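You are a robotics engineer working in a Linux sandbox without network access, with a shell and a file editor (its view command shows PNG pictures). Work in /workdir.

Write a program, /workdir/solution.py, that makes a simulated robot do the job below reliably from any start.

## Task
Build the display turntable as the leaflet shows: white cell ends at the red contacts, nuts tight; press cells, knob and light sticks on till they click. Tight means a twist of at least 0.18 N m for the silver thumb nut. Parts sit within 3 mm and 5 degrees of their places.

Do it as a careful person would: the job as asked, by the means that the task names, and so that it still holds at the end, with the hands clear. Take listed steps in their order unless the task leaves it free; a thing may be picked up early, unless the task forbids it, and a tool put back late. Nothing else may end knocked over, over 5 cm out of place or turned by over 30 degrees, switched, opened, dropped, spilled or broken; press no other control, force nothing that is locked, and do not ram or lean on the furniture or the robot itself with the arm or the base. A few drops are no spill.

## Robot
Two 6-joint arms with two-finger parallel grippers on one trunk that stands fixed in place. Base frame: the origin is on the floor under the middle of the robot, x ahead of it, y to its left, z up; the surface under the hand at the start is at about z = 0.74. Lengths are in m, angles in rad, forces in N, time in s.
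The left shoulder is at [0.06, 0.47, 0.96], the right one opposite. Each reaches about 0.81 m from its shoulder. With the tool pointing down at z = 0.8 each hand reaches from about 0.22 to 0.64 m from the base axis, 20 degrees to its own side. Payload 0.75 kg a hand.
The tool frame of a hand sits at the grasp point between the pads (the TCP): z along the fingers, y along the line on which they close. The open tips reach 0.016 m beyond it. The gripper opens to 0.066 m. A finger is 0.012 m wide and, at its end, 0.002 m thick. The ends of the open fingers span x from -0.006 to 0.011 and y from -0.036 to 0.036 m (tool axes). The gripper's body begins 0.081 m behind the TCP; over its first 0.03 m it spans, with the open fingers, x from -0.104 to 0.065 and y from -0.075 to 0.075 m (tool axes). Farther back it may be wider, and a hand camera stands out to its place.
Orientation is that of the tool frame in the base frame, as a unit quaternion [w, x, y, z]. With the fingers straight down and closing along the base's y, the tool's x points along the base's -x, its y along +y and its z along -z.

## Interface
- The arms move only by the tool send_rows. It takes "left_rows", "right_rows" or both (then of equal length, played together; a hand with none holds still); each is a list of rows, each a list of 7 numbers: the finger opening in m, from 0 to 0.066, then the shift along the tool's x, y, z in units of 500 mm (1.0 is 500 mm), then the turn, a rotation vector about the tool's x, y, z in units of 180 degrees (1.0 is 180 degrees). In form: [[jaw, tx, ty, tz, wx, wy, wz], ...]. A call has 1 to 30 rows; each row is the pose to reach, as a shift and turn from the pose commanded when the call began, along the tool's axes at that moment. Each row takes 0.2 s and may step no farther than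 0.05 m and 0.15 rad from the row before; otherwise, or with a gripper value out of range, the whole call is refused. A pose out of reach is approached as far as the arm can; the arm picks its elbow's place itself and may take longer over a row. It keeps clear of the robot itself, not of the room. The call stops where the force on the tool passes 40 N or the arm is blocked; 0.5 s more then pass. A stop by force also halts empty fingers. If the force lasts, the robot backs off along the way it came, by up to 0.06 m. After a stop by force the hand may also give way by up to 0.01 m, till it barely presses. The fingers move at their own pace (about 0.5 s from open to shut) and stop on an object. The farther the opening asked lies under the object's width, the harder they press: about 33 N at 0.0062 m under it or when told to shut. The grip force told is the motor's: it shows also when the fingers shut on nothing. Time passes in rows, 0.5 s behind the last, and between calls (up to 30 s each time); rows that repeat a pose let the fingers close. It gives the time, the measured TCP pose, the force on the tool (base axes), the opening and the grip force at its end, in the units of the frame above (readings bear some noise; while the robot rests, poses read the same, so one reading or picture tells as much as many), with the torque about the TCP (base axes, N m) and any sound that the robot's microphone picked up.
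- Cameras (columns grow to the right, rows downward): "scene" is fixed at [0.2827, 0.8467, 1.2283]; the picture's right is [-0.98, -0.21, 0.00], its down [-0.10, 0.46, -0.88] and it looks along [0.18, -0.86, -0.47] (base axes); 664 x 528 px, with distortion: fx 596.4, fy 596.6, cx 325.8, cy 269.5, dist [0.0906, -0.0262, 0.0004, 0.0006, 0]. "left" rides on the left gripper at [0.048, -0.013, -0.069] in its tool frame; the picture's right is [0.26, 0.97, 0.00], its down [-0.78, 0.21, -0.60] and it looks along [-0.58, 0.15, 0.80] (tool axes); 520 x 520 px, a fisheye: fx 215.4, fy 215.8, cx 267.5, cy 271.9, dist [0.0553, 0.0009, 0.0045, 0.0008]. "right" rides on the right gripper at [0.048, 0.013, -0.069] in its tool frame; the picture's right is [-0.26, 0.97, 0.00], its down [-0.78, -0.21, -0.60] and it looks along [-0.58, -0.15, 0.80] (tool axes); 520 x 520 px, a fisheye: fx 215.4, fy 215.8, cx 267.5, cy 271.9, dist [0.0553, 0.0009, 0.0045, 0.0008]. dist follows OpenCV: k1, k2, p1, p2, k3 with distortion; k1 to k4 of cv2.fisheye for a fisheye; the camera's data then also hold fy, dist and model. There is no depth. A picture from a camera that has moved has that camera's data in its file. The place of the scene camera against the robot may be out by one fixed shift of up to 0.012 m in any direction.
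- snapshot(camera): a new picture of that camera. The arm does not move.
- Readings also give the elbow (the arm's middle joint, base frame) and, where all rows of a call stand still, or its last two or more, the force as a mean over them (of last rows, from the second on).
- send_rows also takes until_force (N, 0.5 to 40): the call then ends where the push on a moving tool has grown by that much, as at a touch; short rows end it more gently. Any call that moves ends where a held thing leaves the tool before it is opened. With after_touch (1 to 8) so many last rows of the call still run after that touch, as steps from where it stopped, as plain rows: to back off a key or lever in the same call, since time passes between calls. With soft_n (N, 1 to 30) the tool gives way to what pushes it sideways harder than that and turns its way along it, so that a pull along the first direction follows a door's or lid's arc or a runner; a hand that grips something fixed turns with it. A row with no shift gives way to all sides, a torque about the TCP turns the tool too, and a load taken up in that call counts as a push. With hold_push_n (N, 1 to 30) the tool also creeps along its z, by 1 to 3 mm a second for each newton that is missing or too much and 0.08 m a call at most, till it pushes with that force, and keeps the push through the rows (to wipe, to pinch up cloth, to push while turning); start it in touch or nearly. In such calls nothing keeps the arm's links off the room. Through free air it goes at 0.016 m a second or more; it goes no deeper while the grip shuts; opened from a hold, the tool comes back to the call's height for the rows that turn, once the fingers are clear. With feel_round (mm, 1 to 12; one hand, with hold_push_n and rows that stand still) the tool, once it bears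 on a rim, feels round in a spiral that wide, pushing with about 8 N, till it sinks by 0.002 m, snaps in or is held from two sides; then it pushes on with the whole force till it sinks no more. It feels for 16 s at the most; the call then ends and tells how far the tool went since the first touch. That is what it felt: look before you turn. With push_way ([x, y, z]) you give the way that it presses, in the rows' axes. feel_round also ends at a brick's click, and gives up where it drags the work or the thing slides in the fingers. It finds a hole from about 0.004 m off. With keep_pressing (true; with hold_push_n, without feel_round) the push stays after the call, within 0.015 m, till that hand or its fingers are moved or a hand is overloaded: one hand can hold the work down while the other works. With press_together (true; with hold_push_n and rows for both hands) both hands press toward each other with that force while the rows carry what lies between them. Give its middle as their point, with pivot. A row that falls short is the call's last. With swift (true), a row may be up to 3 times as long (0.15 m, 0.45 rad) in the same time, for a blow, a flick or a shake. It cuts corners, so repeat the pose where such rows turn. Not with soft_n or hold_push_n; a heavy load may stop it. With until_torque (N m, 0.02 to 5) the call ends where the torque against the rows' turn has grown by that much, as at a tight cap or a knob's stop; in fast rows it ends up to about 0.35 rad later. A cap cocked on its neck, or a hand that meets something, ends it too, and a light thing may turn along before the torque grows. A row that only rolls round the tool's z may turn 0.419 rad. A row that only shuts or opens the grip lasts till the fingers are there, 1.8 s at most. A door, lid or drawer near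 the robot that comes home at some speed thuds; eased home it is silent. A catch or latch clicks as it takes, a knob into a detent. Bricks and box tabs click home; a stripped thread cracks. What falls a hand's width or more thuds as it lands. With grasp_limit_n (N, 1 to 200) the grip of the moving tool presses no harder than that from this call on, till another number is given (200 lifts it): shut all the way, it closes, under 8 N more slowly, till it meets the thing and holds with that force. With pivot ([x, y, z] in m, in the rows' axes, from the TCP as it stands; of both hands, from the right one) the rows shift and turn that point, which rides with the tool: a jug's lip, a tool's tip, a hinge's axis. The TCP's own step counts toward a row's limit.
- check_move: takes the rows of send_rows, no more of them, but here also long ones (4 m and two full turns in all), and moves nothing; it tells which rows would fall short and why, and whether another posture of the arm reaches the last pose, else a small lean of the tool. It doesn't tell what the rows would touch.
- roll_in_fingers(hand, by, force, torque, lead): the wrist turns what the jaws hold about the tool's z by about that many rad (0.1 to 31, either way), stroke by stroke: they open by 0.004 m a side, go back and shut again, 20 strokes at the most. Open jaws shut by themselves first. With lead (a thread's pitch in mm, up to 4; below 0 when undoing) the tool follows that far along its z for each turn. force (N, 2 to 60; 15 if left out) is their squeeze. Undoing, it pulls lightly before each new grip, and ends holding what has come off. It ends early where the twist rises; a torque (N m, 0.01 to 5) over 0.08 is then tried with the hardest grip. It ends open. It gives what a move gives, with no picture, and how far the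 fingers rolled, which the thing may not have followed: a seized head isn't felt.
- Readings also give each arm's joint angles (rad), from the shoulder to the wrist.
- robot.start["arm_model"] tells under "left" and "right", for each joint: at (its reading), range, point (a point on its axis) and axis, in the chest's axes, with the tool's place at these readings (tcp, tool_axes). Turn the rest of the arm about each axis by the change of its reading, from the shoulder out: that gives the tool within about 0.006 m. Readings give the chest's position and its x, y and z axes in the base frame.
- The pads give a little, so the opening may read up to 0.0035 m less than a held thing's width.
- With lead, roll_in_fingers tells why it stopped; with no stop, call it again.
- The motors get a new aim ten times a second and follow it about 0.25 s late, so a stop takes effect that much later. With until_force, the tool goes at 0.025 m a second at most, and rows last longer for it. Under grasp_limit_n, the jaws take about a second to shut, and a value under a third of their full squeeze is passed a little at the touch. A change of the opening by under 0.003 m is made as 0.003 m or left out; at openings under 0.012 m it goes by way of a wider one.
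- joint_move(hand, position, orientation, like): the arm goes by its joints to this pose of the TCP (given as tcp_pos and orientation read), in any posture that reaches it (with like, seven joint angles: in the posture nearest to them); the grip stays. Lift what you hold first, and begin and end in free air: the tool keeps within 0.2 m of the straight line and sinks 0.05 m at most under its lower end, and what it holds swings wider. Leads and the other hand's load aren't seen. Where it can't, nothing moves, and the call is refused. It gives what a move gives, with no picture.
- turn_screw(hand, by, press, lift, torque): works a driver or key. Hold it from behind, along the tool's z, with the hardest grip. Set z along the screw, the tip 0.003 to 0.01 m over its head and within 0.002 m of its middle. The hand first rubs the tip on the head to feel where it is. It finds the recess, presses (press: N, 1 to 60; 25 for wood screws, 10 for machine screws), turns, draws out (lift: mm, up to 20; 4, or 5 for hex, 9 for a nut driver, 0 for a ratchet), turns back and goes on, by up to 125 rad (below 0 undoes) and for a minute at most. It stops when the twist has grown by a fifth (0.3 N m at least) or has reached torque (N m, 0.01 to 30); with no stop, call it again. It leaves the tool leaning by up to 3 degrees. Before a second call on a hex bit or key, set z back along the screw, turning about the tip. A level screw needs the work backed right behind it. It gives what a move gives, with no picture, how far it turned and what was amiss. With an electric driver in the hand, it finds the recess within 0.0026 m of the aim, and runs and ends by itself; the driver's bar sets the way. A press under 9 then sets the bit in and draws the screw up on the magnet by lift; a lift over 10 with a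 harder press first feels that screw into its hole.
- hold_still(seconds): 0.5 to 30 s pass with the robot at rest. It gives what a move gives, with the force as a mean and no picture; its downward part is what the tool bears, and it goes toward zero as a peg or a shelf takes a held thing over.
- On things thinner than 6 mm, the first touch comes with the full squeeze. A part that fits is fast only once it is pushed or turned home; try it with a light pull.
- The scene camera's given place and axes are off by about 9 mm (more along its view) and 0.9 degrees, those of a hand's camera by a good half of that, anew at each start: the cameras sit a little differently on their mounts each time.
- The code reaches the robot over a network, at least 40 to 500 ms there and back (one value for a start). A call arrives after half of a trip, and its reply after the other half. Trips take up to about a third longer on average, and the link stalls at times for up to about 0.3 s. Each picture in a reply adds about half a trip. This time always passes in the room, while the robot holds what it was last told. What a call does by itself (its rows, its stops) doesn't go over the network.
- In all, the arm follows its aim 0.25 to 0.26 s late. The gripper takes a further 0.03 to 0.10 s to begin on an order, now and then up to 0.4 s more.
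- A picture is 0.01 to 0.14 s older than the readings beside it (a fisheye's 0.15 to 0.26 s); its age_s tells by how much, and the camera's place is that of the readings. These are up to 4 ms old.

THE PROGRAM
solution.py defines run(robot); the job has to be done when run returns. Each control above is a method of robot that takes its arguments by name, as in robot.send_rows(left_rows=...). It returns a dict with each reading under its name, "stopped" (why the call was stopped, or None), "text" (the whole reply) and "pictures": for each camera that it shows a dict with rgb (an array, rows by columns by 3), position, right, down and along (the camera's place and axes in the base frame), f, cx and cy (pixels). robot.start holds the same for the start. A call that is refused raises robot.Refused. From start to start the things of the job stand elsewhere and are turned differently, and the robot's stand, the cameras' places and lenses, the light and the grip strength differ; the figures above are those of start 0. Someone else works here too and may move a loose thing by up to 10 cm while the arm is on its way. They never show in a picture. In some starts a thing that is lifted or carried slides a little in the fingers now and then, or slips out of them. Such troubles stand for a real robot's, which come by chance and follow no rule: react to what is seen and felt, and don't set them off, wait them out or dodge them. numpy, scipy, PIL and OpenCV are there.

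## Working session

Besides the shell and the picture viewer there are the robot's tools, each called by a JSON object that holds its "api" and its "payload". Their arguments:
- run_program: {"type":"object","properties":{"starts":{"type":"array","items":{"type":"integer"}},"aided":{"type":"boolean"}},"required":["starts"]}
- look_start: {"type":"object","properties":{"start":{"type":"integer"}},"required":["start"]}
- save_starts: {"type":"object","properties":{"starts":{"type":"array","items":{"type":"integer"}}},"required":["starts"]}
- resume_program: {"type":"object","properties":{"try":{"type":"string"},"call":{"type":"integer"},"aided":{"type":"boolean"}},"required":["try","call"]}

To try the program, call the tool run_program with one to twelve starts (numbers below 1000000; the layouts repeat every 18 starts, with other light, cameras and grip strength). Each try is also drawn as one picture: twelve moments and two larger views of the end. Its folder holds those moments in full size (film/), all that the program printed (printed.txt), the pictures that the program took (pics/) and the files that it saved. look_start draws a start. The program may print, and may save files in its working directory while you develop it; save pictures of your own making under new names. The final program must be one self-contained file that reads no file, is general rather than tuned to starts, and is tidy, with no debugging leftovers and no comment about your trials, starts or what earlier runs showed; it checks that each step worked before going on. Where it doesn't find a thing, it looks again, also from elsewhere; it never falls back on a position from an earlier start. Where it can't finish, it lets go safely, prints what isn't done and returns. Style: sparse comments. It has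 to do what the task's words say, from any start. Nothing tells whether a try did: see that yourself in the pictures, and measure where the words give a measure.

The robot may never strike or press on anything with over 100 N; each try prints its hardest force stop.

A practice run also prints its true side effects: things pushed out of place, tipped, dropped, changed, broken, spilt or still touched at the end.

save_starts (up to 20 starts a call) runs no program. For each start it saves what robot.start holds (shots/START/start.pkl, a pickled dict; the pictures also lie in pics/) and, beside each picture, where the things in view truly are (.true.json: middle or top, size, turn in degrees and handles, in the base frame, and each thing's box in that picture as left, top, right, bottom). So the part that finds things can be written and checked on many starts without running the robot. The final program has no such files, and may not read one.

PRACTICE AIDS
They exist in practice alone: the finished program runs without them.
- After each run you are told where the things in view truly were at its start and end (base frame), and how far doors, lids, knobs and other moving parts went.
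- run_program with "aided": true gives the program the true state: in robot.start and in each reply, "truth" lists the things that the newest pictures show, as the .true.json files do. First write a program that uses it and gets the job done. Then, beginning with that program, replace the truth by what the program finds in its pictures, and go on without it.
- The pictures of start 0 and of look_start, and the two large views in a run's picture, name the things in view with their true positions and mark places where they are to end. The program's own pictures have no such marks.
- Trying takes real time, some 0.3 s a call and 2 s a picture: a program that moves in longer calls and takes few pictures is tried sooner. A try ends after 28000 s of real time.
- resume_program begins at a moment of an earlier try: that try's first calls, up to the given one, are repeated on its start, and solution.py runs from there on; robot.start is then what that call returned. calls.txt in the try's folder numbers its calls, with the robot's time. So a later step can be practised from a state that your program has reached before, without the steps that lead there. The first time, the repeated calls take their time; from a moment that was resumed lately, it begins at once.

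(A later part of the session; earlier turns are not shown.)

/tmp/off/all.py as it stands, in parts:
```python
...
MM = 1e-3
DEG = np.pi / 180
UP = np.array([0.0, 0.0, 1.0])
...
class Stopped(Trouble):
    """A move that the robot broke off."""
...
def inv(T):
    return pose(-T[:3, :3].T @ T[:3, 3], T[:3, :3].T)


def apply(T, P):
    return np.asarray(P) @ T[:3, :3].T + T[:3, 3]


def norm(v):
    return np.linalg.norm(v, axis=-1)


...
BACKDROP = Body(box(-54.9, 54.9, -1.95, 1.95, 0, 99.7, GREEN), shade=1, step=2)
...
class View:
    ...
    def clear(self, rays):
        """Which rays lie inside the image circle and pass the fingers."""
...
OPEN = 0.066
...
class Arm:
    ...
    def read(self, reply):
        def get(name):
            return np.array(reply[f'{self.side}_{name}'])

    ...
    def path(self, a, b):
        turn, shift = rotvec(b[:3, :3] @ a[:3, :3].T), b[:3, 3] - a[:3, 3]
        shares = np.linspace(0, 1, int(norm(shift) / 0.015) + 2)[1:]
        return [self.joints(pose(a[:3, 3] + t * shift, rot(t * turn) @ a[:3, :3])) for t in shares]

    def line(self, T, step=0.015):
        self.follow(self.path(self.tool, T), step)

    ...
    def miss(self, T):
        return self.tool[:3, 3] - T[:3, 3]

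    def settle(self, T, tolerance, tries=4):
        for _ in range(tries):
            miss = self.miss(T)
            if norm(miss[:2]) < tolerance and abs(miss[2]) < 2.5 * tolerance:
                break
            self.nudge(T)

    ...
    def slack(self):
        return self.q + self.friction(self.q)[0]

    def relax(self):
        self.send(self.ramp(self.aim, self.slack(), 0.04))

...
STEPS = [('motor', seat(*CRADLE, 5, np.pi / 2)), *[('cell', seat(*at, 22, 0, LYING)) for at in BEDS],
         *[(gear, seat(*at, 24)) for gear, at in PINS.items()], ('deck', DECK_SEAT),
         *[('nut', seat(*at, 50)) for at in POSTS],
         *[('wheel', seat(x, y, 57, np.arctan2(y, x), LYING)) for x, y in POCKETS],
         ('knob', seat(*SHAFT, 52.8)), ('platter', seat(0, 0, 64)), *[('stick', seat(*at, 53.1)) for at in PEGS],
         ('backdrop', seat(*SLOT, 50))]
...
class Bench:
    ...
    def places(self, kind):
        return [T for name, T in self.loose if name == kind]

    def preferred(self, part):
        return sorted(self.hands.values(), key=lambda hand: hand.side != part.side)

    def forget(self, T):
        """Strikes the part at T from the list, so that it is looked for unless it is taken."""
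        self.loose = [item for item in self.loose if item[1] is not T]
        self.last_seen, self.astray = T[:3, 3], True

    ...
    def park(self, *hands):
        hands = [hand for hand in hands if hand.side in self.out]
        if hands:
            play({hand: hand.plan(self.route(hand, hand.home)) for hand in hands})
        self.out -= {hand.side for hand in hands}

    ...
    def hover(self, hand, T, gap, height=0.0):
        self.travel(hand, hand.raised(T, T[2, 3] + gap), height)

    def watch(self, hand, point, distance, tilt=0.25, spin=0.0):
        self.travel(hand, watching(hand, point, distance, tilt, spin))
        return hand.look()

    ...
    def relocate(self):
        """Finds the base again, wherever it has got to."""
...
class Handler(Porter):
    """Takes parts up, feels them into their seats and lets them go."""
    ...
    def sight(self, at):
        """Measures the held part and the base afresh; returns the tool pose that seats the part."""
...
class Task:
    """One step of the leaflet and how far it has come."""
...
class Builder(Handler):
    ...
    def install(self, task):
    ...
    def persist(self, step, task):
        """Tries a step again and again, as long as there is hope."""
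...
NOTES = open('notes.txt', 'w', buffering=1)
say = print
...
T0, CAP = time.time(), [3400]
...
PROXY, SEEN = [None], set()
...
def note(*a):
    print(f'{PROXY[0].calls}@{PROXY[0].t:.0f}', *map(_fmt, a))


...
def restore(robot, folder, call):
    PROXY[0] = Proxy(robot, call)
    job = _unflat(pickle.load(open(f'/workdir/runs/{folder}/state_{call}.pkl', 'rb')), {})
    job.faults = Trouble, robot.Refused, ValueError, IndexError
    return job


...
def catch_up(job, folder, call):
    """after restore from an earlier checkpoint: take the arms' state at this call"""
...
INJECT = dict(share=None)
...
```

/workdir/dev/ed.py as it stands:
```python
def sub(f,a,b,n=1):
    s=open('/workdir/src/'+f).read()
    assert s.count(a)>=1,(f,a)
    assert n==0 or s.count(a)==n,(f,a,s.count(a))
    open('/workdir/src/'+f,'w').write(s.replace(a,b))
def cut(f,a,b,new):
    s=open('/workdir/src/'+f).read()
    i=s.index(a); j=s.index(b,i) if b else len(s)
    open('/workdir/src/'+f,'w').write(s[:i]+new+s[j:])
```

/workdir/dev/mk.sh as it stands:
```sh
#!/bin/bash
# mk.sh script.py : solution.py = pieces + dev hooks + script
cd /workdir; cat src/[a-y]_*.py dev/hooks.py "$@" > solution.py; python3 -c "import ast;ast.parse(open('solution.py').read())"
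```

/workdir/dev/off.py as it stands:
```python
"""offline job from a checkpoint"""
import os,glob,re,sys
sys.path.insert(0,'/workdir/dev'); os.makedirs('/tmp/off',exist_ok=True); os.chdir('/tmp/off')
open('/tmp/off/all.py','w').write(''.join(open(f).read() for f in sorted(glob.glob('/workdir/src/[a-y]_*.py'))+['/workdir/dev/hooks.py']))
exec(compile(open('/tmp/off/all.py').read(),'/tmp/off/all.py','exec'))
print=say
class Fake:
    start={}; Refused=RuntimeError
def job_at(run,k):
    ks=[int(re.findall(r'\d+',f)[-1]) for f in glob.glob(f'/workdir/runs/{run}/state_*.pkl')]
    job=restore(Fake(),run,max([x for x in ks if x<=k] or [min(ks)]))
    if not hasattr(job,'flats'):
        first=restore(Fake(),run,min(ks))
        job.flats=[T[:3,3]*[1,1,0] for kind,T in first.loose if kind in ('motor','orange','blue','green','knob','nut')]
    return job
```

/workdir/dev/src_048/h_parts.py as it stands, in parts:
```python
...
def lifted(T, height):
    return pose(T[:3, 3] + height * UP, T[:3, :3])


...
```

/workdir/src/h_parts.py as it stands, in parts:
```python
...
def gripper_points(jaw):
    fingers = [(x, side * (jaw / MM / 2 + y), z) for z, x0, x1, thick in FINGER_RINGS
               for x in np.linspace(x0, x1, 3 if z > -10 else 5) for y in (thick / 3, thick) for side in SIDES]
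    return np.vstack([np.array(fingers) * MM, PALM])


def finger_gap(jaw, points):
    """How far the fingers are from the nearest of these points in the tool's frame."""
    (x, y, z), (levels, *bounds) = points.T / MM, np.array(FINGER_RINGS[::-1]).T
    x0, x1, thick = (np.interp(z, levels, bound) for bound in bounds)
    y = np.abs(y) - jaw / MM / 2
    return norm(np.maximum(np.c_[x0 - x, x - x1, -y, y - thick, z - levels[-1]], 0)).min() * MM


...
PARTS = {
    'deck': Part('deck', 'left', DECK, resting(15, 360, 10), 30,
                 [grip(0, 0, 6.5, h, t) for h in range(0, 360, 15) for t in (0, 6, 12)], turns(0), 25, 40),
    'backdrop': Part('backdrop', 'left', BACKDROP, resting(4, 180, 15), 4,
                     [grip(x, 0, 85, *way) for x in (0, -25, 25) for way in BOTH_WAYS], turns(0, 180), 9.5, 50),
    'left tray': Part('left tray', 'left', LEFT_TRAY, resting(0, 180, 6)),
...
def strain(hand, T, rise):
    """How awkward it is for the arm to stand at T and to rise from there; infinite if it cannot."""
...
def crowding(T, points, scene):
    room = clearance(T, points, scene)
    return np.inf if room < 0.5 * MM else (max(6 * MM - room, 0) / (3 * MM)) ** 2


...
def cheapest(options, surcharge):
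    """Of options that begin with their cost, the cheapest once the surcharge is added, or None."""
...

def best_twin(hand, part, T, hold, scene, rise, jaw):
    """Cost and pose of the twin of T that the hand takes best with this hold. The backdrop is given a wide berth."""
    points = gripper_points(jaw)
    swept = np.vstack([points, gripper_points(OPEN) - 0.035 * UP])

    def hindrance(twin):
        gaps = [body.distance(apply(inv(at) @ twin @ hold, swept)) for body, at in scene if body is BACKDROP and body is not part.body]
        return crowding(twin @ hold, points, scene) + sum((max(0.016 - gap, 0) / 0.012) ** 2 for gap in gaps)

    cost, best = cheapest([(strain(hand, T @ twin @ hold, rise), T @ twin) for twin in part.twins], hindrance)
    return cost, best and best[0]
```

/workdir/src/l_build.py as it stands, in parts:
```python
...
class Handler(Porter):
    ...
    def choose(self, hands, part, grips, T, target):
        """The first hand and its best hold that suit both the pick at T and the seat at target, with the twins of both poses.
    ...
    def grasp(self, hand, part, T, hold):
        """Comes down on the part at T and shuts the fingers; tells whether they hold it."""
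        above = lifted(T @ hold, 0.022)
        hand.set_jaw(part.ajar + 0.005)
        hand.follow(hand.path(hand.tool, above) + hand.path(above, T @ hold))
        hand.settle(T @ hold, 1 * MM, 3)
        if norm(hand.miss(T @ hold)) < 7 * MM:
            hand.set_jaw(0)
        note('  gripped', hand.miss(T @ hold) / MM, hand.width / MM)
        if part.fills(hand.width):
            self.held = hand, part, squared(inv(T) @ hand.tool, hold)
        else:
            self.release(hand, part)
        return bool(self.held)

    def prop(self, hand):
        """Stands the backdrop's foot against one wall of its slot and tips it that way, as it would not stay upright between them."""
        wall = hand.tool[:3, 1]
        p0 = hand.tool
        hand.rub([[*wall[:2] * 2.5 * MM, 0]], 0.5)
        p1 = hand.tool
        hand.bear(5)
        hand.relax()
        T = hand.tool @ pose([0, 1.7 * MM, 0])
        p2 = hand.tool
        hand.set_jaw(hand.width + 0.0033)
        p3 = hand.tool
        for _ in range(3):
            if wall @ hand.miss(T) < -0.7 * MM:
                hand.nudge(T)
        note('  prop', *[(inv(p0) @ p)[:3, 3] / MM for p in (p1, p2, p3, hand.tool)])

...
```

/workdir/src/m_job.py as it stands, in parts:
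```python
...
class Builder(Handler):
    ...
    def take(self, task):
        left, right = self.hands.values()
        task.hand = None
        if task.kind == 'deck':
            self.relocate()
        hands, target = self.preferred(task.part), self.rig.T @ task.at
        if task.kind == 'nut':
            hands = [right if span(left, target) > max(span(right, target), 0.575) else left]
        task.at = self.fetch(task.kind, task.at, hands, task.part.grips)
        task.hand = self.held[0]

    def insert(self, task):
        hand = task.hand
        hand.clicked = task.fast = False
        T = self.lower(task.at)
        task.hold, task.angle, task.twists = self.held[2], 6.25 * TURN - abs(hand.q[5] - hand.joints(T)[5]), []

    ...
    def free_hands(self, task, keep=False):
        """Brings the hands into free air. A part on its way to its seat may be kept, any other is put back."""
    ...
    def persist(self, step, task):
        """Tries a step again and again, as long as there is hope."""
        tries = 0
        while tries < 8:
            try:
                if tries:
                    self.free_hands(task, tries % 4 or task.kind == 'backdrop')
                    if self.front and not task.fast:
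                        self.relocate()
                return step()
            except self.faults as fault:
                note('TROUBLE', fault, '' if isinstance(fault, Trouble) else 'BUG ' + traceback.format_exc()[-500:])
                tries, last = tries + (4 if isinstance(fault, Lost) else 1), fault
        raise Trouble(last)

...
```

```bash
cd /workdir; python3 - <<'E'
import sys; sys.path.insert(0,'dev')
from ed import *
cut('h_parts.py','def best_twin(',None,'''def best_twin(hand, part, T, hold, scene, rise, jaw):
    """Cost and pose of the twin of T that the hand takes best with this hold.

    The backdrop is thin enough to pass between the gripper's points, so its own edges are kept clear as well."""
    points = gripper_points(jaw)
    edges = [apply(at, body.rim) for body, at in scene if body is BACKDROP and body is not part.body]

    def hindrance(twin):
        gap = min([1] + [finger_gap(opening, apply(inv(lifted(twin @ hold, height)), edge))
                         for edge in edges for opening, height in ((jaw, 0), (OPEN, 0.035))])
        return crowding(twin @ hold, points, scene) + (np.inf if gap < 3 * MM else (max(13 * MM - gap, 0) / (5 * MM)) ** 2)

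    cost, best = cheapest([(strain(hand, T @ twin @ hold, rise), T @ twin) for twin in part.twins], hindrance)
    return cost, best and best[0]
''')
sub('l_build.py','''        above = lifted(T @ hold, 0.022)
''','''        above, tolerance = lifted(T @ hold, 0.022), (2.6 if part.body is BACKDROP else 1) * MM
''')
sub('l_build.py','''        hand.settle(T @ hold, 1 * MM, 3)
        if norm(hand.miss(T @ hold)) < 7 * MM:
''','''        hand.settle(T @ hold, tolerance, 3)
        if norm(hand.miss(T @ hold)) < 5 * MM + 2 * tolerance:
''')
sub('l_build.py','''        hand.relax()
        if part.body is BACKDROP:
            self.prop(hand)
''','''        hand.relax()
        if part.body is BACKDROP and self.held:
            self.prop(hand)
''')
sub('m_job.py','''        if task.kind == 'deck':
            self.relocate()
        hands, target''','''        covered = task.kind == 'deck' and self.astray
        if task.kind == 'deck' and not covered:
            self.relocate()
        hands, target''')
sub('m_job.py','''        task.hand = self.held[0]
''','''        task.hand = self.held[0]
        if covered:
            self.relocate()
''')
sub('m_job.py','''        tries = 0
        while tries < 8:
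            try:
                if tries:
                    self.free_hands(task, tries % 4 or task.kind == 'backdrop')
                    if self.front and not task.fast:
                        self.relocate()
''','''        tries = 0
        while tries < (16 if task.kind == 'backdrop' else 8):
            try:
                if tries:
                    self.free_hands(task, tries % 4 or task.kind == 'backdrop')
                    covered = self.astray and task.part.body.size > 0.06
                    if self.front and not (task.fast or covered):
                        self.relocate()
''')
E
cat > /tmp/sg2.py <<'E'
import sys; sys.path.insert(0,'/workdir/dev')
from off import *
for run in sorted(glob.glob('/workdir/runs/05[34]_*')):
    run=run.split('/')[-1]; txt=open(f'/workdir/runs/{run}/notes.txt').read().split('\n'); out=[]
    for l in txt:
        if l.endswith('done 16') or l.endswith('done 17'):
            job=job_at(run,int(l.split()[1])); kind,at=STEPS[len(job.rig.built)]; part=PARTS[kind]; t=time.time()
            hand,hold,skew,T,goal=job.choose(job.preferred(part),part,part.grips,job.places(kind)[0],job.rig.T@at)
            rim=apply(job.places('backdrop')[0],BACKDROP.rim)
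            g=[finger_gap(o,apply(inv(lifted(T@hold,h)),rim))/MM for o,h in ((0.028,0),(OPEN,0.035))]
            out.append(f"{hand.side} lean {np.arccos(-(T@hold)[2,2])/DEG:.0f} gap {g[0]:.0f} {g[1]:.0f} t {time.time()-t:.1f}")
    print(run,' | '.join(out))
E
python3 /tmp/sg2.py; cat src/g_trace.py
```

```text
053_start37 left lean 24 gap 21 17 t 0.1 | left lean 8 gap 13 20 t 0.1
053_start40 
053_start41 left lean 12 gap 18 22 t 0.1 | left lean 32 gap 19 9 t 0.0
053_start44 left lean 24 gap 9 6 t 0.1 | left lean 16 gap 14 16 t 0.1
053_start45 left lean 4 gap 15 27 t 0.1 | left lean 8 gap 13 20 t 0.1
053_start47 left lean 24 gap 21 17 t 0.1 | left lean 24 gap 10 8 t 0.1
053_start49 left lean 28 gap 24 16 t 0.1 | left lean 20 gap 10 10 t 0.1
053_start51 left lean 8 gap 12 19 t 0.1 | left lean 28 gap 14 8 t 0.1
054_start40 left lean 4 gap 13 24 t 0.1 | left lean 24 gap 14 11 t 0.1
054_start54 left lean 4 gap 14 24 t 0.1 | left lean 20 gap 11 11 t 0.1
054_start55 left lean 24 gap 20 16 t 0.1 | left lean 12 gap 19 24 t 0.1
054_start56 left lean 0 gap 13 31 t 0.1 | left lean 8 gap 15 23 t 0.2
054_start57 left lean 4 gap 15 26 t 0.2 | left lean 4 gap 15 27 t 0.1
054_start58 left lean 28 gap 16 10 t 0.1 | left lean 12 gap 16 21 t 0.1
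054_start59 left lean 12 gap 18 22 t 0.1 | left lean 32 gap 19 10 t 0.1
054_start60 left lean 0 gap 13 33 t 0.1 | left lean 8 gap 13 20 t 0.1
054_start61 left lean 0 gap 14 34 t 0.1 | left lean 8 gap 13 20 t 0.2
054_start62 
054_start63 left lean 4 gap 13 25 t 0.1 | left lean 8 gap 15 21 t 0.2
054_start64 left lean 28 gap 20 13 t 0.1 | left lean 8 gap 15 23 t 0.1


# ---------------------------------------------------------------- finding a part in any pose

SOLIDS = {NUT: Body(rod(0, 0, 12.3, 6, 16, SILVER), rod(0, 0, 6, 0, 6, SILVER), rod(0, 0, 3, -0.05, 16.05, BLACK), shade=0.7, step=2)}


def misfit(seen, colours):
    """How unlikely it is that these colours look like the tones seen. Brightness and saturation vary most."""
    model = tones(colours)
    miss, hue, strength = seen - model, unit(model[..., 1:]), norm(model[..., 1:])
    along = (miss[..., 1:] * hue).sum(-1)
    across = np.sqrt(np.abs((miss[..., 1:] ** 2).sum(-1) - along ** 2))
    return np.log1p((miss[..., 0] / 0.3) ** 2 + (along / (0.08 + 0.2 * strength)) ** 2 + (across / (0.07 + 0.08 * strength)) ** 2)


class Trace:
    """What a view shows within reach of centre, against what the known scene would have it show."""

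    def __init__(self, view, scene, centre, reach, step):
        camera = view.hand.camera(view.q)
        scene, self.eye = staged(view, [(SOLIDS.get(body, body), T) for body, T in scene]), camera[:3, 3]
        blur = max(0.4 * step * view.lens.f[0] / norm(centre - self.eye), 0.6)
        picture = tones(cv2.GaussianBlur(view.rgb, (0, 0), blur) * (0.75 / np.percentile(view.rgb, 92)))

        def compare(count, step):
            rays = unit(lattice(centre, count, step, centre[2]) - self.eye)
            depth, colour = view.colours(rays.reshape(-1, 3) @ camera[:3, :3], scene)
            seen = sample(picture, view.lens.project(rays @ camera[:3, :3]))
            return rays, depth.reshape(rays.shape[:2]) * view.clear(rays @ camera[:3, :3]), seen, colour.reshape(rays.shape)

        _, depth, seen, colour = compare(20, 0.009)
        cast = np.median((seen - tones(colour))[(depth > 0) & (depth < 9)], 0)
        self.rays, self.depth, seen, colour = compare(int(reach / step), step)
        self.seen, self.step, slack = seen - cast, step, max(int(1.5 * MM / step), 1)
        self.doubt = np.min([misfit(self.seen, np.roll(colour, (i, j), (0, 1))) for i in (-slack, 0, slack) for j in (-slack, 0, slack)], 0)
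        self.doubt = np.minimum(self.doubt, 3) * (self.depth < 9)

    def gain(self, colours, where=...):
        return np.clip(self.doubt[where] - misfit(self.seen[where], colours), -1.5, 2)

    def stains(self, body, least):
        """Rays to the patches that have the body's colours without a known cause, best first, with the scene's depth."""
        radius = np.median(np.ptp(body.corners(), axis=0)) / 2
        gain = np.max([self.gain(colour * shade) for colour in np.unique(body.colour, axis=0) for shade in (1, body.shade)], 0)
        level = cv2.GaussianBlur(np.maximum(gain, 0) * (self.depth > 0), (0, 0), 0.6 * radius / self.step)
        peaks = (level > least) & (self.depth > 0) & (level >= cv2.dilate(level, np.ones((2 * int(radius / self.step) + 1,) * 2)))
        return sorted(zip(level[peaks], self.rays[peaks], self.depth[peaks]), key=lambda stain: -stain[0])

    def merit(self, body, T):
        """The gain summed over what would be seen of the body at T, and the number of those spots."""
        way = apply(T, body.middle) - self.eye
        near = (self.rays @ unit(way) > np.sqrt(1 - min(body.size / norm(way), 1) ** 2)) & (self.depth > 0)
        depth, colours = body.cast(apply(inv(T), self.eye), self.rays[near] @ T[:3, :3])
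        near[near] = shown = depth < np.minimum(self.depth[near] + 2 * MM, 9)
        return self.gain(colours[shown], near).sum(), shown.sum()


def crossing(eyes, rays):
    """The point nearest to these lines of sight."""
    across = [np.eye(3) - np.outer(ray, ray) for ray in rays]
    return np.linalg.solve(sum(across), sum(A @ eye for A, eye in zip(across, eyes)))


def stable_lays(body):
    """The orientations in which a body stays lying on a flat floor."""
    tilts = np.arange(-9, 191 if body.round.all() else 360) * DEG
    heights = [-((body.rim - body.centroid) @ rot_y(tilt)[2]).min() for tilt in tilts]
    lays = [rot_y(tilts[i]) for i in range(9, len(tilts) - 9) if heights[i] <= min(heights[i - 9:i + 10])]
    return lays + [rot([side * np.pi / 2, 0, 0]) for side in SIDES if not body.round.all()]


def improved(loss, T, body, shift, turn):
    """The pose of least loss near T, within about this shift (a share of the body's size) and turn."""
    rng, centre, mean, spread = np.random.default_rng(0), apply(T, body.centroid), np.zeros(6), np.eye(6)

    def moved(x):
        R = rot(x[3:] * turn) @ T[:3, :3]
        return pose(centre + x[:3] * shift * body.size - R @ body.centroid, R)

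    for _ in range(8):
        x = mean + rng.standard_normal((45, 6)) @ spread.T
        best = x[np.argsort([loss(moved(v)) for v in x])[:7]]
        spread = np.linalg.cholesky(0.6 * (best - mean).T @ (best - mean) / 7 + 0.2 * spread @ spread.T)
        mean = best[:4].mean(0)
    return moved(mean)


def likely_poses(traces, body, point, rests, floor):
    """Poses near point in which the body explains the traces best: flat on the floor, or propped in any way.

    Each comes with whether it is a flat one. Large things are taken not to turn over."""
    def sunk(T):
        return floor - apply(T, body.rim)[:, 2].min()

    def loss(T):
        return -sum(trace.merit(body, T)[0] for trace in traces) * (1 - max(sunk(T) - 2 * MM, 0) / 0.03)

    def placed(R, flat):
        T = pose(point - R @ body.centroid, R)
        return lifted(T, sunk(T) if flat else max(sunk(T), 0))

    small, starts = body.size < 0.06, []
    turns = [T[:3, :3] for T in rests] + list(Rotation.random(200, 0).as_matrix()) * bool(small)
    point = apply(improved(loss, min((placed(R, False) for R in turns[::2]), key=loss), body, 0.25, 0.2), body.centroid)
    for lay in stable_lays(body) if small else ():
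        best = min((rot_z(a * DEG) @ lay for a in range(0, 360, 15)), key=lambda R: loss(placed(R, True)))
        for R in best, rot_z(np.pi) @ best:
            yield improved(loss, placed(R, True), body, np.array([0.2, 0.2, 0.02]), np.array([0, 0, 0.25])), True
    for T in sorted((placed(R, False) for R in turns), key=loss):
        if len(starts) < 5 and all(norm((T - other)[:3, 2 if body.round.all() else slice(3)].ravel()) > 0.7 for other in starts):
            starts.append(T)
            yield improved(loss, T, body, 0.18, 0.2), False
```

```bash
cd /workdir; cat dev/x11.py; cat > dev/x13.py <<'E'


def verdict(job):
    seen = {}
    for hand in job.hands.values():
        if job.rig.T is not None and not job.held:
            job.watch(hand, job.rig.T[:3, 3] + 0.05 * UP, 0.3); seen[hand.side] = PROXY[0].truth
    job.park(*job.hands.values())
    print('built', len(job.rig.built))


def main(robot):
    """goes on from a slip: resume.txt holds folder, checkpoint, call of the slip, last step"""
    folder, first, call, upto = open('/workdir/dev/resume.txt').read().split()
    job = restore(robot, folder, int(first))
    catch_up(job, folder, int(call))
    task = Task(*STEPS[len(job.rig.built)])
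    hand = task.hand = job.hands[task.part.side]
    hand.aim, hand.jaw = hand.slack(), 0
    job.forget(job.places(task.kind)[0])
    job.held, job.out, job.astray = (hand, task.part, task.part.grips[0]), {hand.side}, False
    fired = []

    def step():
        if not fired:
            fired.append(1)
            raise Stopped('slip')
        job.install(task)
    job.persist(step, task)
    for step in STEPS[len(job.rig.built):int(upto)]:
        task = Task(*step)
        job.persist(lambda: job.install(task), task)
    verdict(job)
E
echo "054_start62 278 298 7" > dev/resume.txt; dev/mk.sh dev/x13.py; grep -n "^29[6-9]\|^300" runs/054_start62/calls.txt | cut -c1-100
```

```text
def main(robot):
    """drops parts and lets the program fetch them again"""
    job = Builder(PROXY[0])
    job.explore(); checkpoint(job, 'explored')
    rng = np.random.default_rng(int(abs(robot.start['left_tcp_pos'][0]) * 1e5))
    for kind in ORDER:
        at = next(a for k, a in STEPS if k == kind)
        part = PARTS[kind]; hand = job.hands[part.side]; task = Task(kind, at)
        if not job.places(kind): continue
        note('#### case', kind)
        try:
            job.astray = False
            home = job.places(kind)[0]; own = inv(job.rig.T) @ home
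            job.fetch(kind, own, [hand, hand], part.grips)
            home = job.source[1]; hold = job.held[2]
            # a drop with the hand leaning, for many awkward falls
            p = home[:3, 3] + rng.uniform(0.15, 0.9) * (job.rig.T[:3, 3] - home[:3, 3]) + [0.02, 0, 0]
            T = hand.aimed(np.r_[p[:2], TABLE_Z + 0.085], 0.1, 0) @ pose(R=rot(np.r_[rng.uniform(-1, 1, 2) * (0.55 if kind not in ('deck', 'platter') else 0), 0]))
            job.travel(hand, hand.raised(T, 0))
            hand.set_jaw(hand.width + 0.01)
        except Trouble as e:
            note('   trouble', e)
        try:
            job.free_hands(task)
            checkpoint(job, 'dropped')
            job.fetch(kind, own, [hand, job.hands['left' if part.side == 'right' else 'right']], part.grips)
            note('#### HELD', kind)
            place = best_twin(job.held[0], part, home, job.held[2], job.scene(), 0.02, part.ajar)[1]
            job.set_down(kind, job.source[1] if place is None else place)
            note('#### RECOVERED', kind)
        except Exception as e:
            note('#### FAILED', kind, repr(e)[:200])
            if not isinstance(e, Trouble): print(traceback.format_exc()[-700:])
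            try: job.free_hands(task)
            except Trouble: pass
        checkpoint(job, 'case done')


ORDER = ['cell', 'green', 'blue', 'nut', 'wheel', 'knob', 'stick', 'orange', 'motor']
296:296 521.0 s send_rows
297:297 522.5 s send_rows
298:298 524.2 s send_rows
299:299 525.1 s send_rows
300:300 526.5 s send_rows
```

{"api": "resume_program", "payload": {"try": "054_start62", "call": 298, "aided": true}}

```text
start 62: the program ran to its end; ended at 620 s after 51 calls; force stops 0; side effects: none; picture: runs/055_start62/film.png
truly, at the start (base frame, m): turntable base middle [0.474, -0.008, 0.77], turned -168.0 degrees; gear motor middle [0.435, -0.3, 0.757], turned 0.0 degrees; green gear middle [0.51, -0.222, 0.754], turned -90.0 degrees; blue gear middle [0.435, -0.222, 0.754], turned -90.0 degrees; orange gear middle [0.593, -0.222, 0.768], turned -90.0 degrees; plywood deck middle [0.502, 0.267, 0.763], turned -87.0 degrees; red wheel middle [0.333, 0.349, 0.751], turned -87.0 degrees; red wheel middle [0.335, 0.289, 0.751], turned -87.0 degrees; red wheel middle [0.338, 0.229, 0.751], turned -87.0 degrees; red wheel middle [0.341, 0.169, 0.751], turned -87.0 degrees; round platter middle [0.597, -0.356, 0.767], turned 126.0 degrees; green backdrop middle [0.62, 0.273, 0.794], turned -87.0 degrees; round cell middle [0.354, -0.255, 0.757], turned -90.0 degrees; round cell middle [0.354, -0.355, 0.757], turned -90.0 degrees; silver thumb nut middle [0.378, 0.351, 0.752], turned -87.0 degrees; silver thumb nut middle [0.38, 0.291, 0.752], turned -87.0 degrees
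truly, at the end (base frame, m): turntable base middle [0.361, 0.012, 0.77], turned -91.0 degrees; gear motor middle [0.355, -0.054, 0.759], turned -1.0 degrees; orange gear middle [0.361, 0.012, 0.788], turned -66.0 degrees; plywood deck middle [0.36, 0.013, 0.794], turned -91.0 degrees; red wheel middle [0.333, 0.349, 0.751], turned -87.0 degrees; red wheel middle [0.336, 0.289, 0.751], turned -87.0 degrees; red wheel middle [0.338, 0.229, 0.751], turned -87.0 degrees; red wheel middle [0.341, 0.169, 0.751], turned -87.0 degrees; round platter middle [0.597, -0.356, 0.767], turned 126.0 degrees; green backdrop middle [0.62, 0.273, 0.794], turned -87.0 degrees; round cell middle [0.34, 0.081, 0.763], turned -92.0 degrees; round cell middle [0.383, 0.08, 0.763], turned -91.0 degrees; silver thumb nut middle [0.378, 0.351, 0.752], turned -87.0 degrees; silver thumb nut middle [0.38, 0.291, 0.752], turned -87.0 degrees; silver thumb nut middle [0.383, 0.231, 0.752], turned -87.0 degrees; silver thumb nut middle [0.386, 0.171, 0.752], turned -87.0 degrees
298@0 TROUBLE slip 
built 7
```

```bash
cd /workdir; for f in $(grep -l "held thing left" runs/0[3-5]*/notes.txt); do awk -v f=$f '/ pick /{p=$0} /gripped/{g=$1} /== /{d=$0} /#.*held thing left/{n=split(p,a," "); print substr(f,6,11), a[3],a[4], "grip", g, "slip", $1, $3,$4,$5,$6,$7,$8}' $f; done | cut -c1-120; ls -d runs/0[3-5]* | wc -l; grep -l "done 19" runs/*/notes.txt | wc -l
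```

```text
042_start4/ deck 0.927 grip 268@472 slip #270 heard: thud | stopped in row
042_start5/ cell 0.884 grip 206@333 slip #435 stops so far: 8 | stopped
042_start6/ motor 0.814 grip 88@172 slip #142 stopped in row 5 (right hand):
043_start1/ wheel 0.976 grip 758@1268 slip #760 stopped in row 21 (left hand):
043_start13 cell 0.902 grip 137@248 slip #139 stopped in row 1 (right hand):
043_start4/ cell 0.755 grip 156@297 slip #158 stops so far: 1 | stopped
044_start8/ cell 0.863 grip 148@268 slip #150 stopped in row 19 (right hand):
049_start20 blue gear grip 179@362 slip #181 heard: thud | stopped in row
049_start20 blue gear grip 179@362 slip 181@367 FAILED blue Stopped('stopped in row 9
050_start41   grip  slip #71 stopped in row 2 (left hand):
052_start40 thumb nut grip 1194@2088 slip #1210 stopped in row 12 (left hand):
053_start40 thumb nut grip 766@1121 slip #808 heard: thud | stopped in row
053_start49 cell 0.969 grip 113@235 slip #115 stopped in row 4 (right hand):
054_start62 deck 0.942 grip 290@510 slip #298 stopped in row 4 (left hand):
80
33
```

```bash
cd /workdir; cat > dev/x14.py <<'E'


def print(*a):
    say(*a, file=NOTES)
    if any(w in str(a) for w in ('FAILED', 'Traceback', 'built')): say(*[str(x)[-200:] for x in a])


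def main(robot):
    """a whole build in which parts are let go of on their way"""
    CAP[0] = 5200
    job = Builder(PROXY[0])
    job.persist(job.explore, Task(*STEPS[0])); checkpoint(job, 'explored')
    rng = np.random.default_rng(int(abs(robot.start['left_tcp_pos'][0]) * 1e5) + SEED)
    lower = job.lower

    def dropping(at):
        if armed:
            armed.clear()
            if rng.random() < 0.7:
                INJECT.update(share=rng.uniform(0.05, 1), least=6)
            else:
                hand, part, hold = job.held
                job.hover(hand, job.rig.T @ at @ hold, part.entry + 0.014)
                job.sight(at)
                INJECT.update(share=rng.uniform(0, 1), least=1)
                hand.line(lifted(hand.tool, -0.008), 0.003)
        return lower(at)
    job.lower = dropping
    global checkpoint
    plain = checkpoint

    def checkpoint(job, label='', task=None):
        del job.lower
        plain(job, label, task)
        job.lower = dropping
    for step in STEPS:
        task = Task(*step)
        armed = [1] * bool(rng.random() < ODDS.get(task.kind, 0.35))
        case = bool(armed)
        if case: note('#### case', task.kind)
        try:
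            job.persist(job.prepare, task)
            job.persist(lambda: job.install(task), task)
            if case: note('#### RECOVERED', task.kind)
        except Trouble as e:
            note('#### FAILED', task.kind, e)
            try: job.free_hands(task)
            except Trouble: pass
            job.astray, job.rejected = False, []
            if task.kind == 'deck': return
            job.rig.built.append((task.kind, task.at))
        checkpoint(job, f'done {len(job.rig.built) - 1}')
    job.watch(job.hands['left'], job.rig.T[:3, 3] + 0.05 * UP, 0.3)
    job.park(*job.hands.values())
    print('built')


SEED = 0
ODDS = dict(backdrop=0, nut=0.2, wheel=0.3, deck=0.5, platter=0.5, knob=0.5, stick=0.4)
E
python3 - <<'E'
s=open('/workdir/dev/x14.py').read()
s=s.replace("    job.lower = dropping\n    global checkpoint\n    plain = checkpoint\n\n    def checkpoint(job, label='', task=None):\n        del job.lower\n        plain(job, label, task)\n        job.lower = dropping\n","    Builder.lower = lambda self, at: dropping(at)\n")
s=s.replace("    lower = job.lower\n","    lower = lambda at: Handler.lower(job, at)\n")
open('/workdir/dev/x14.py','w').write(s)
E
dev/mk.sh dev/x14.py; cp -r src dev/src_056
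```

```text
(no output)
```

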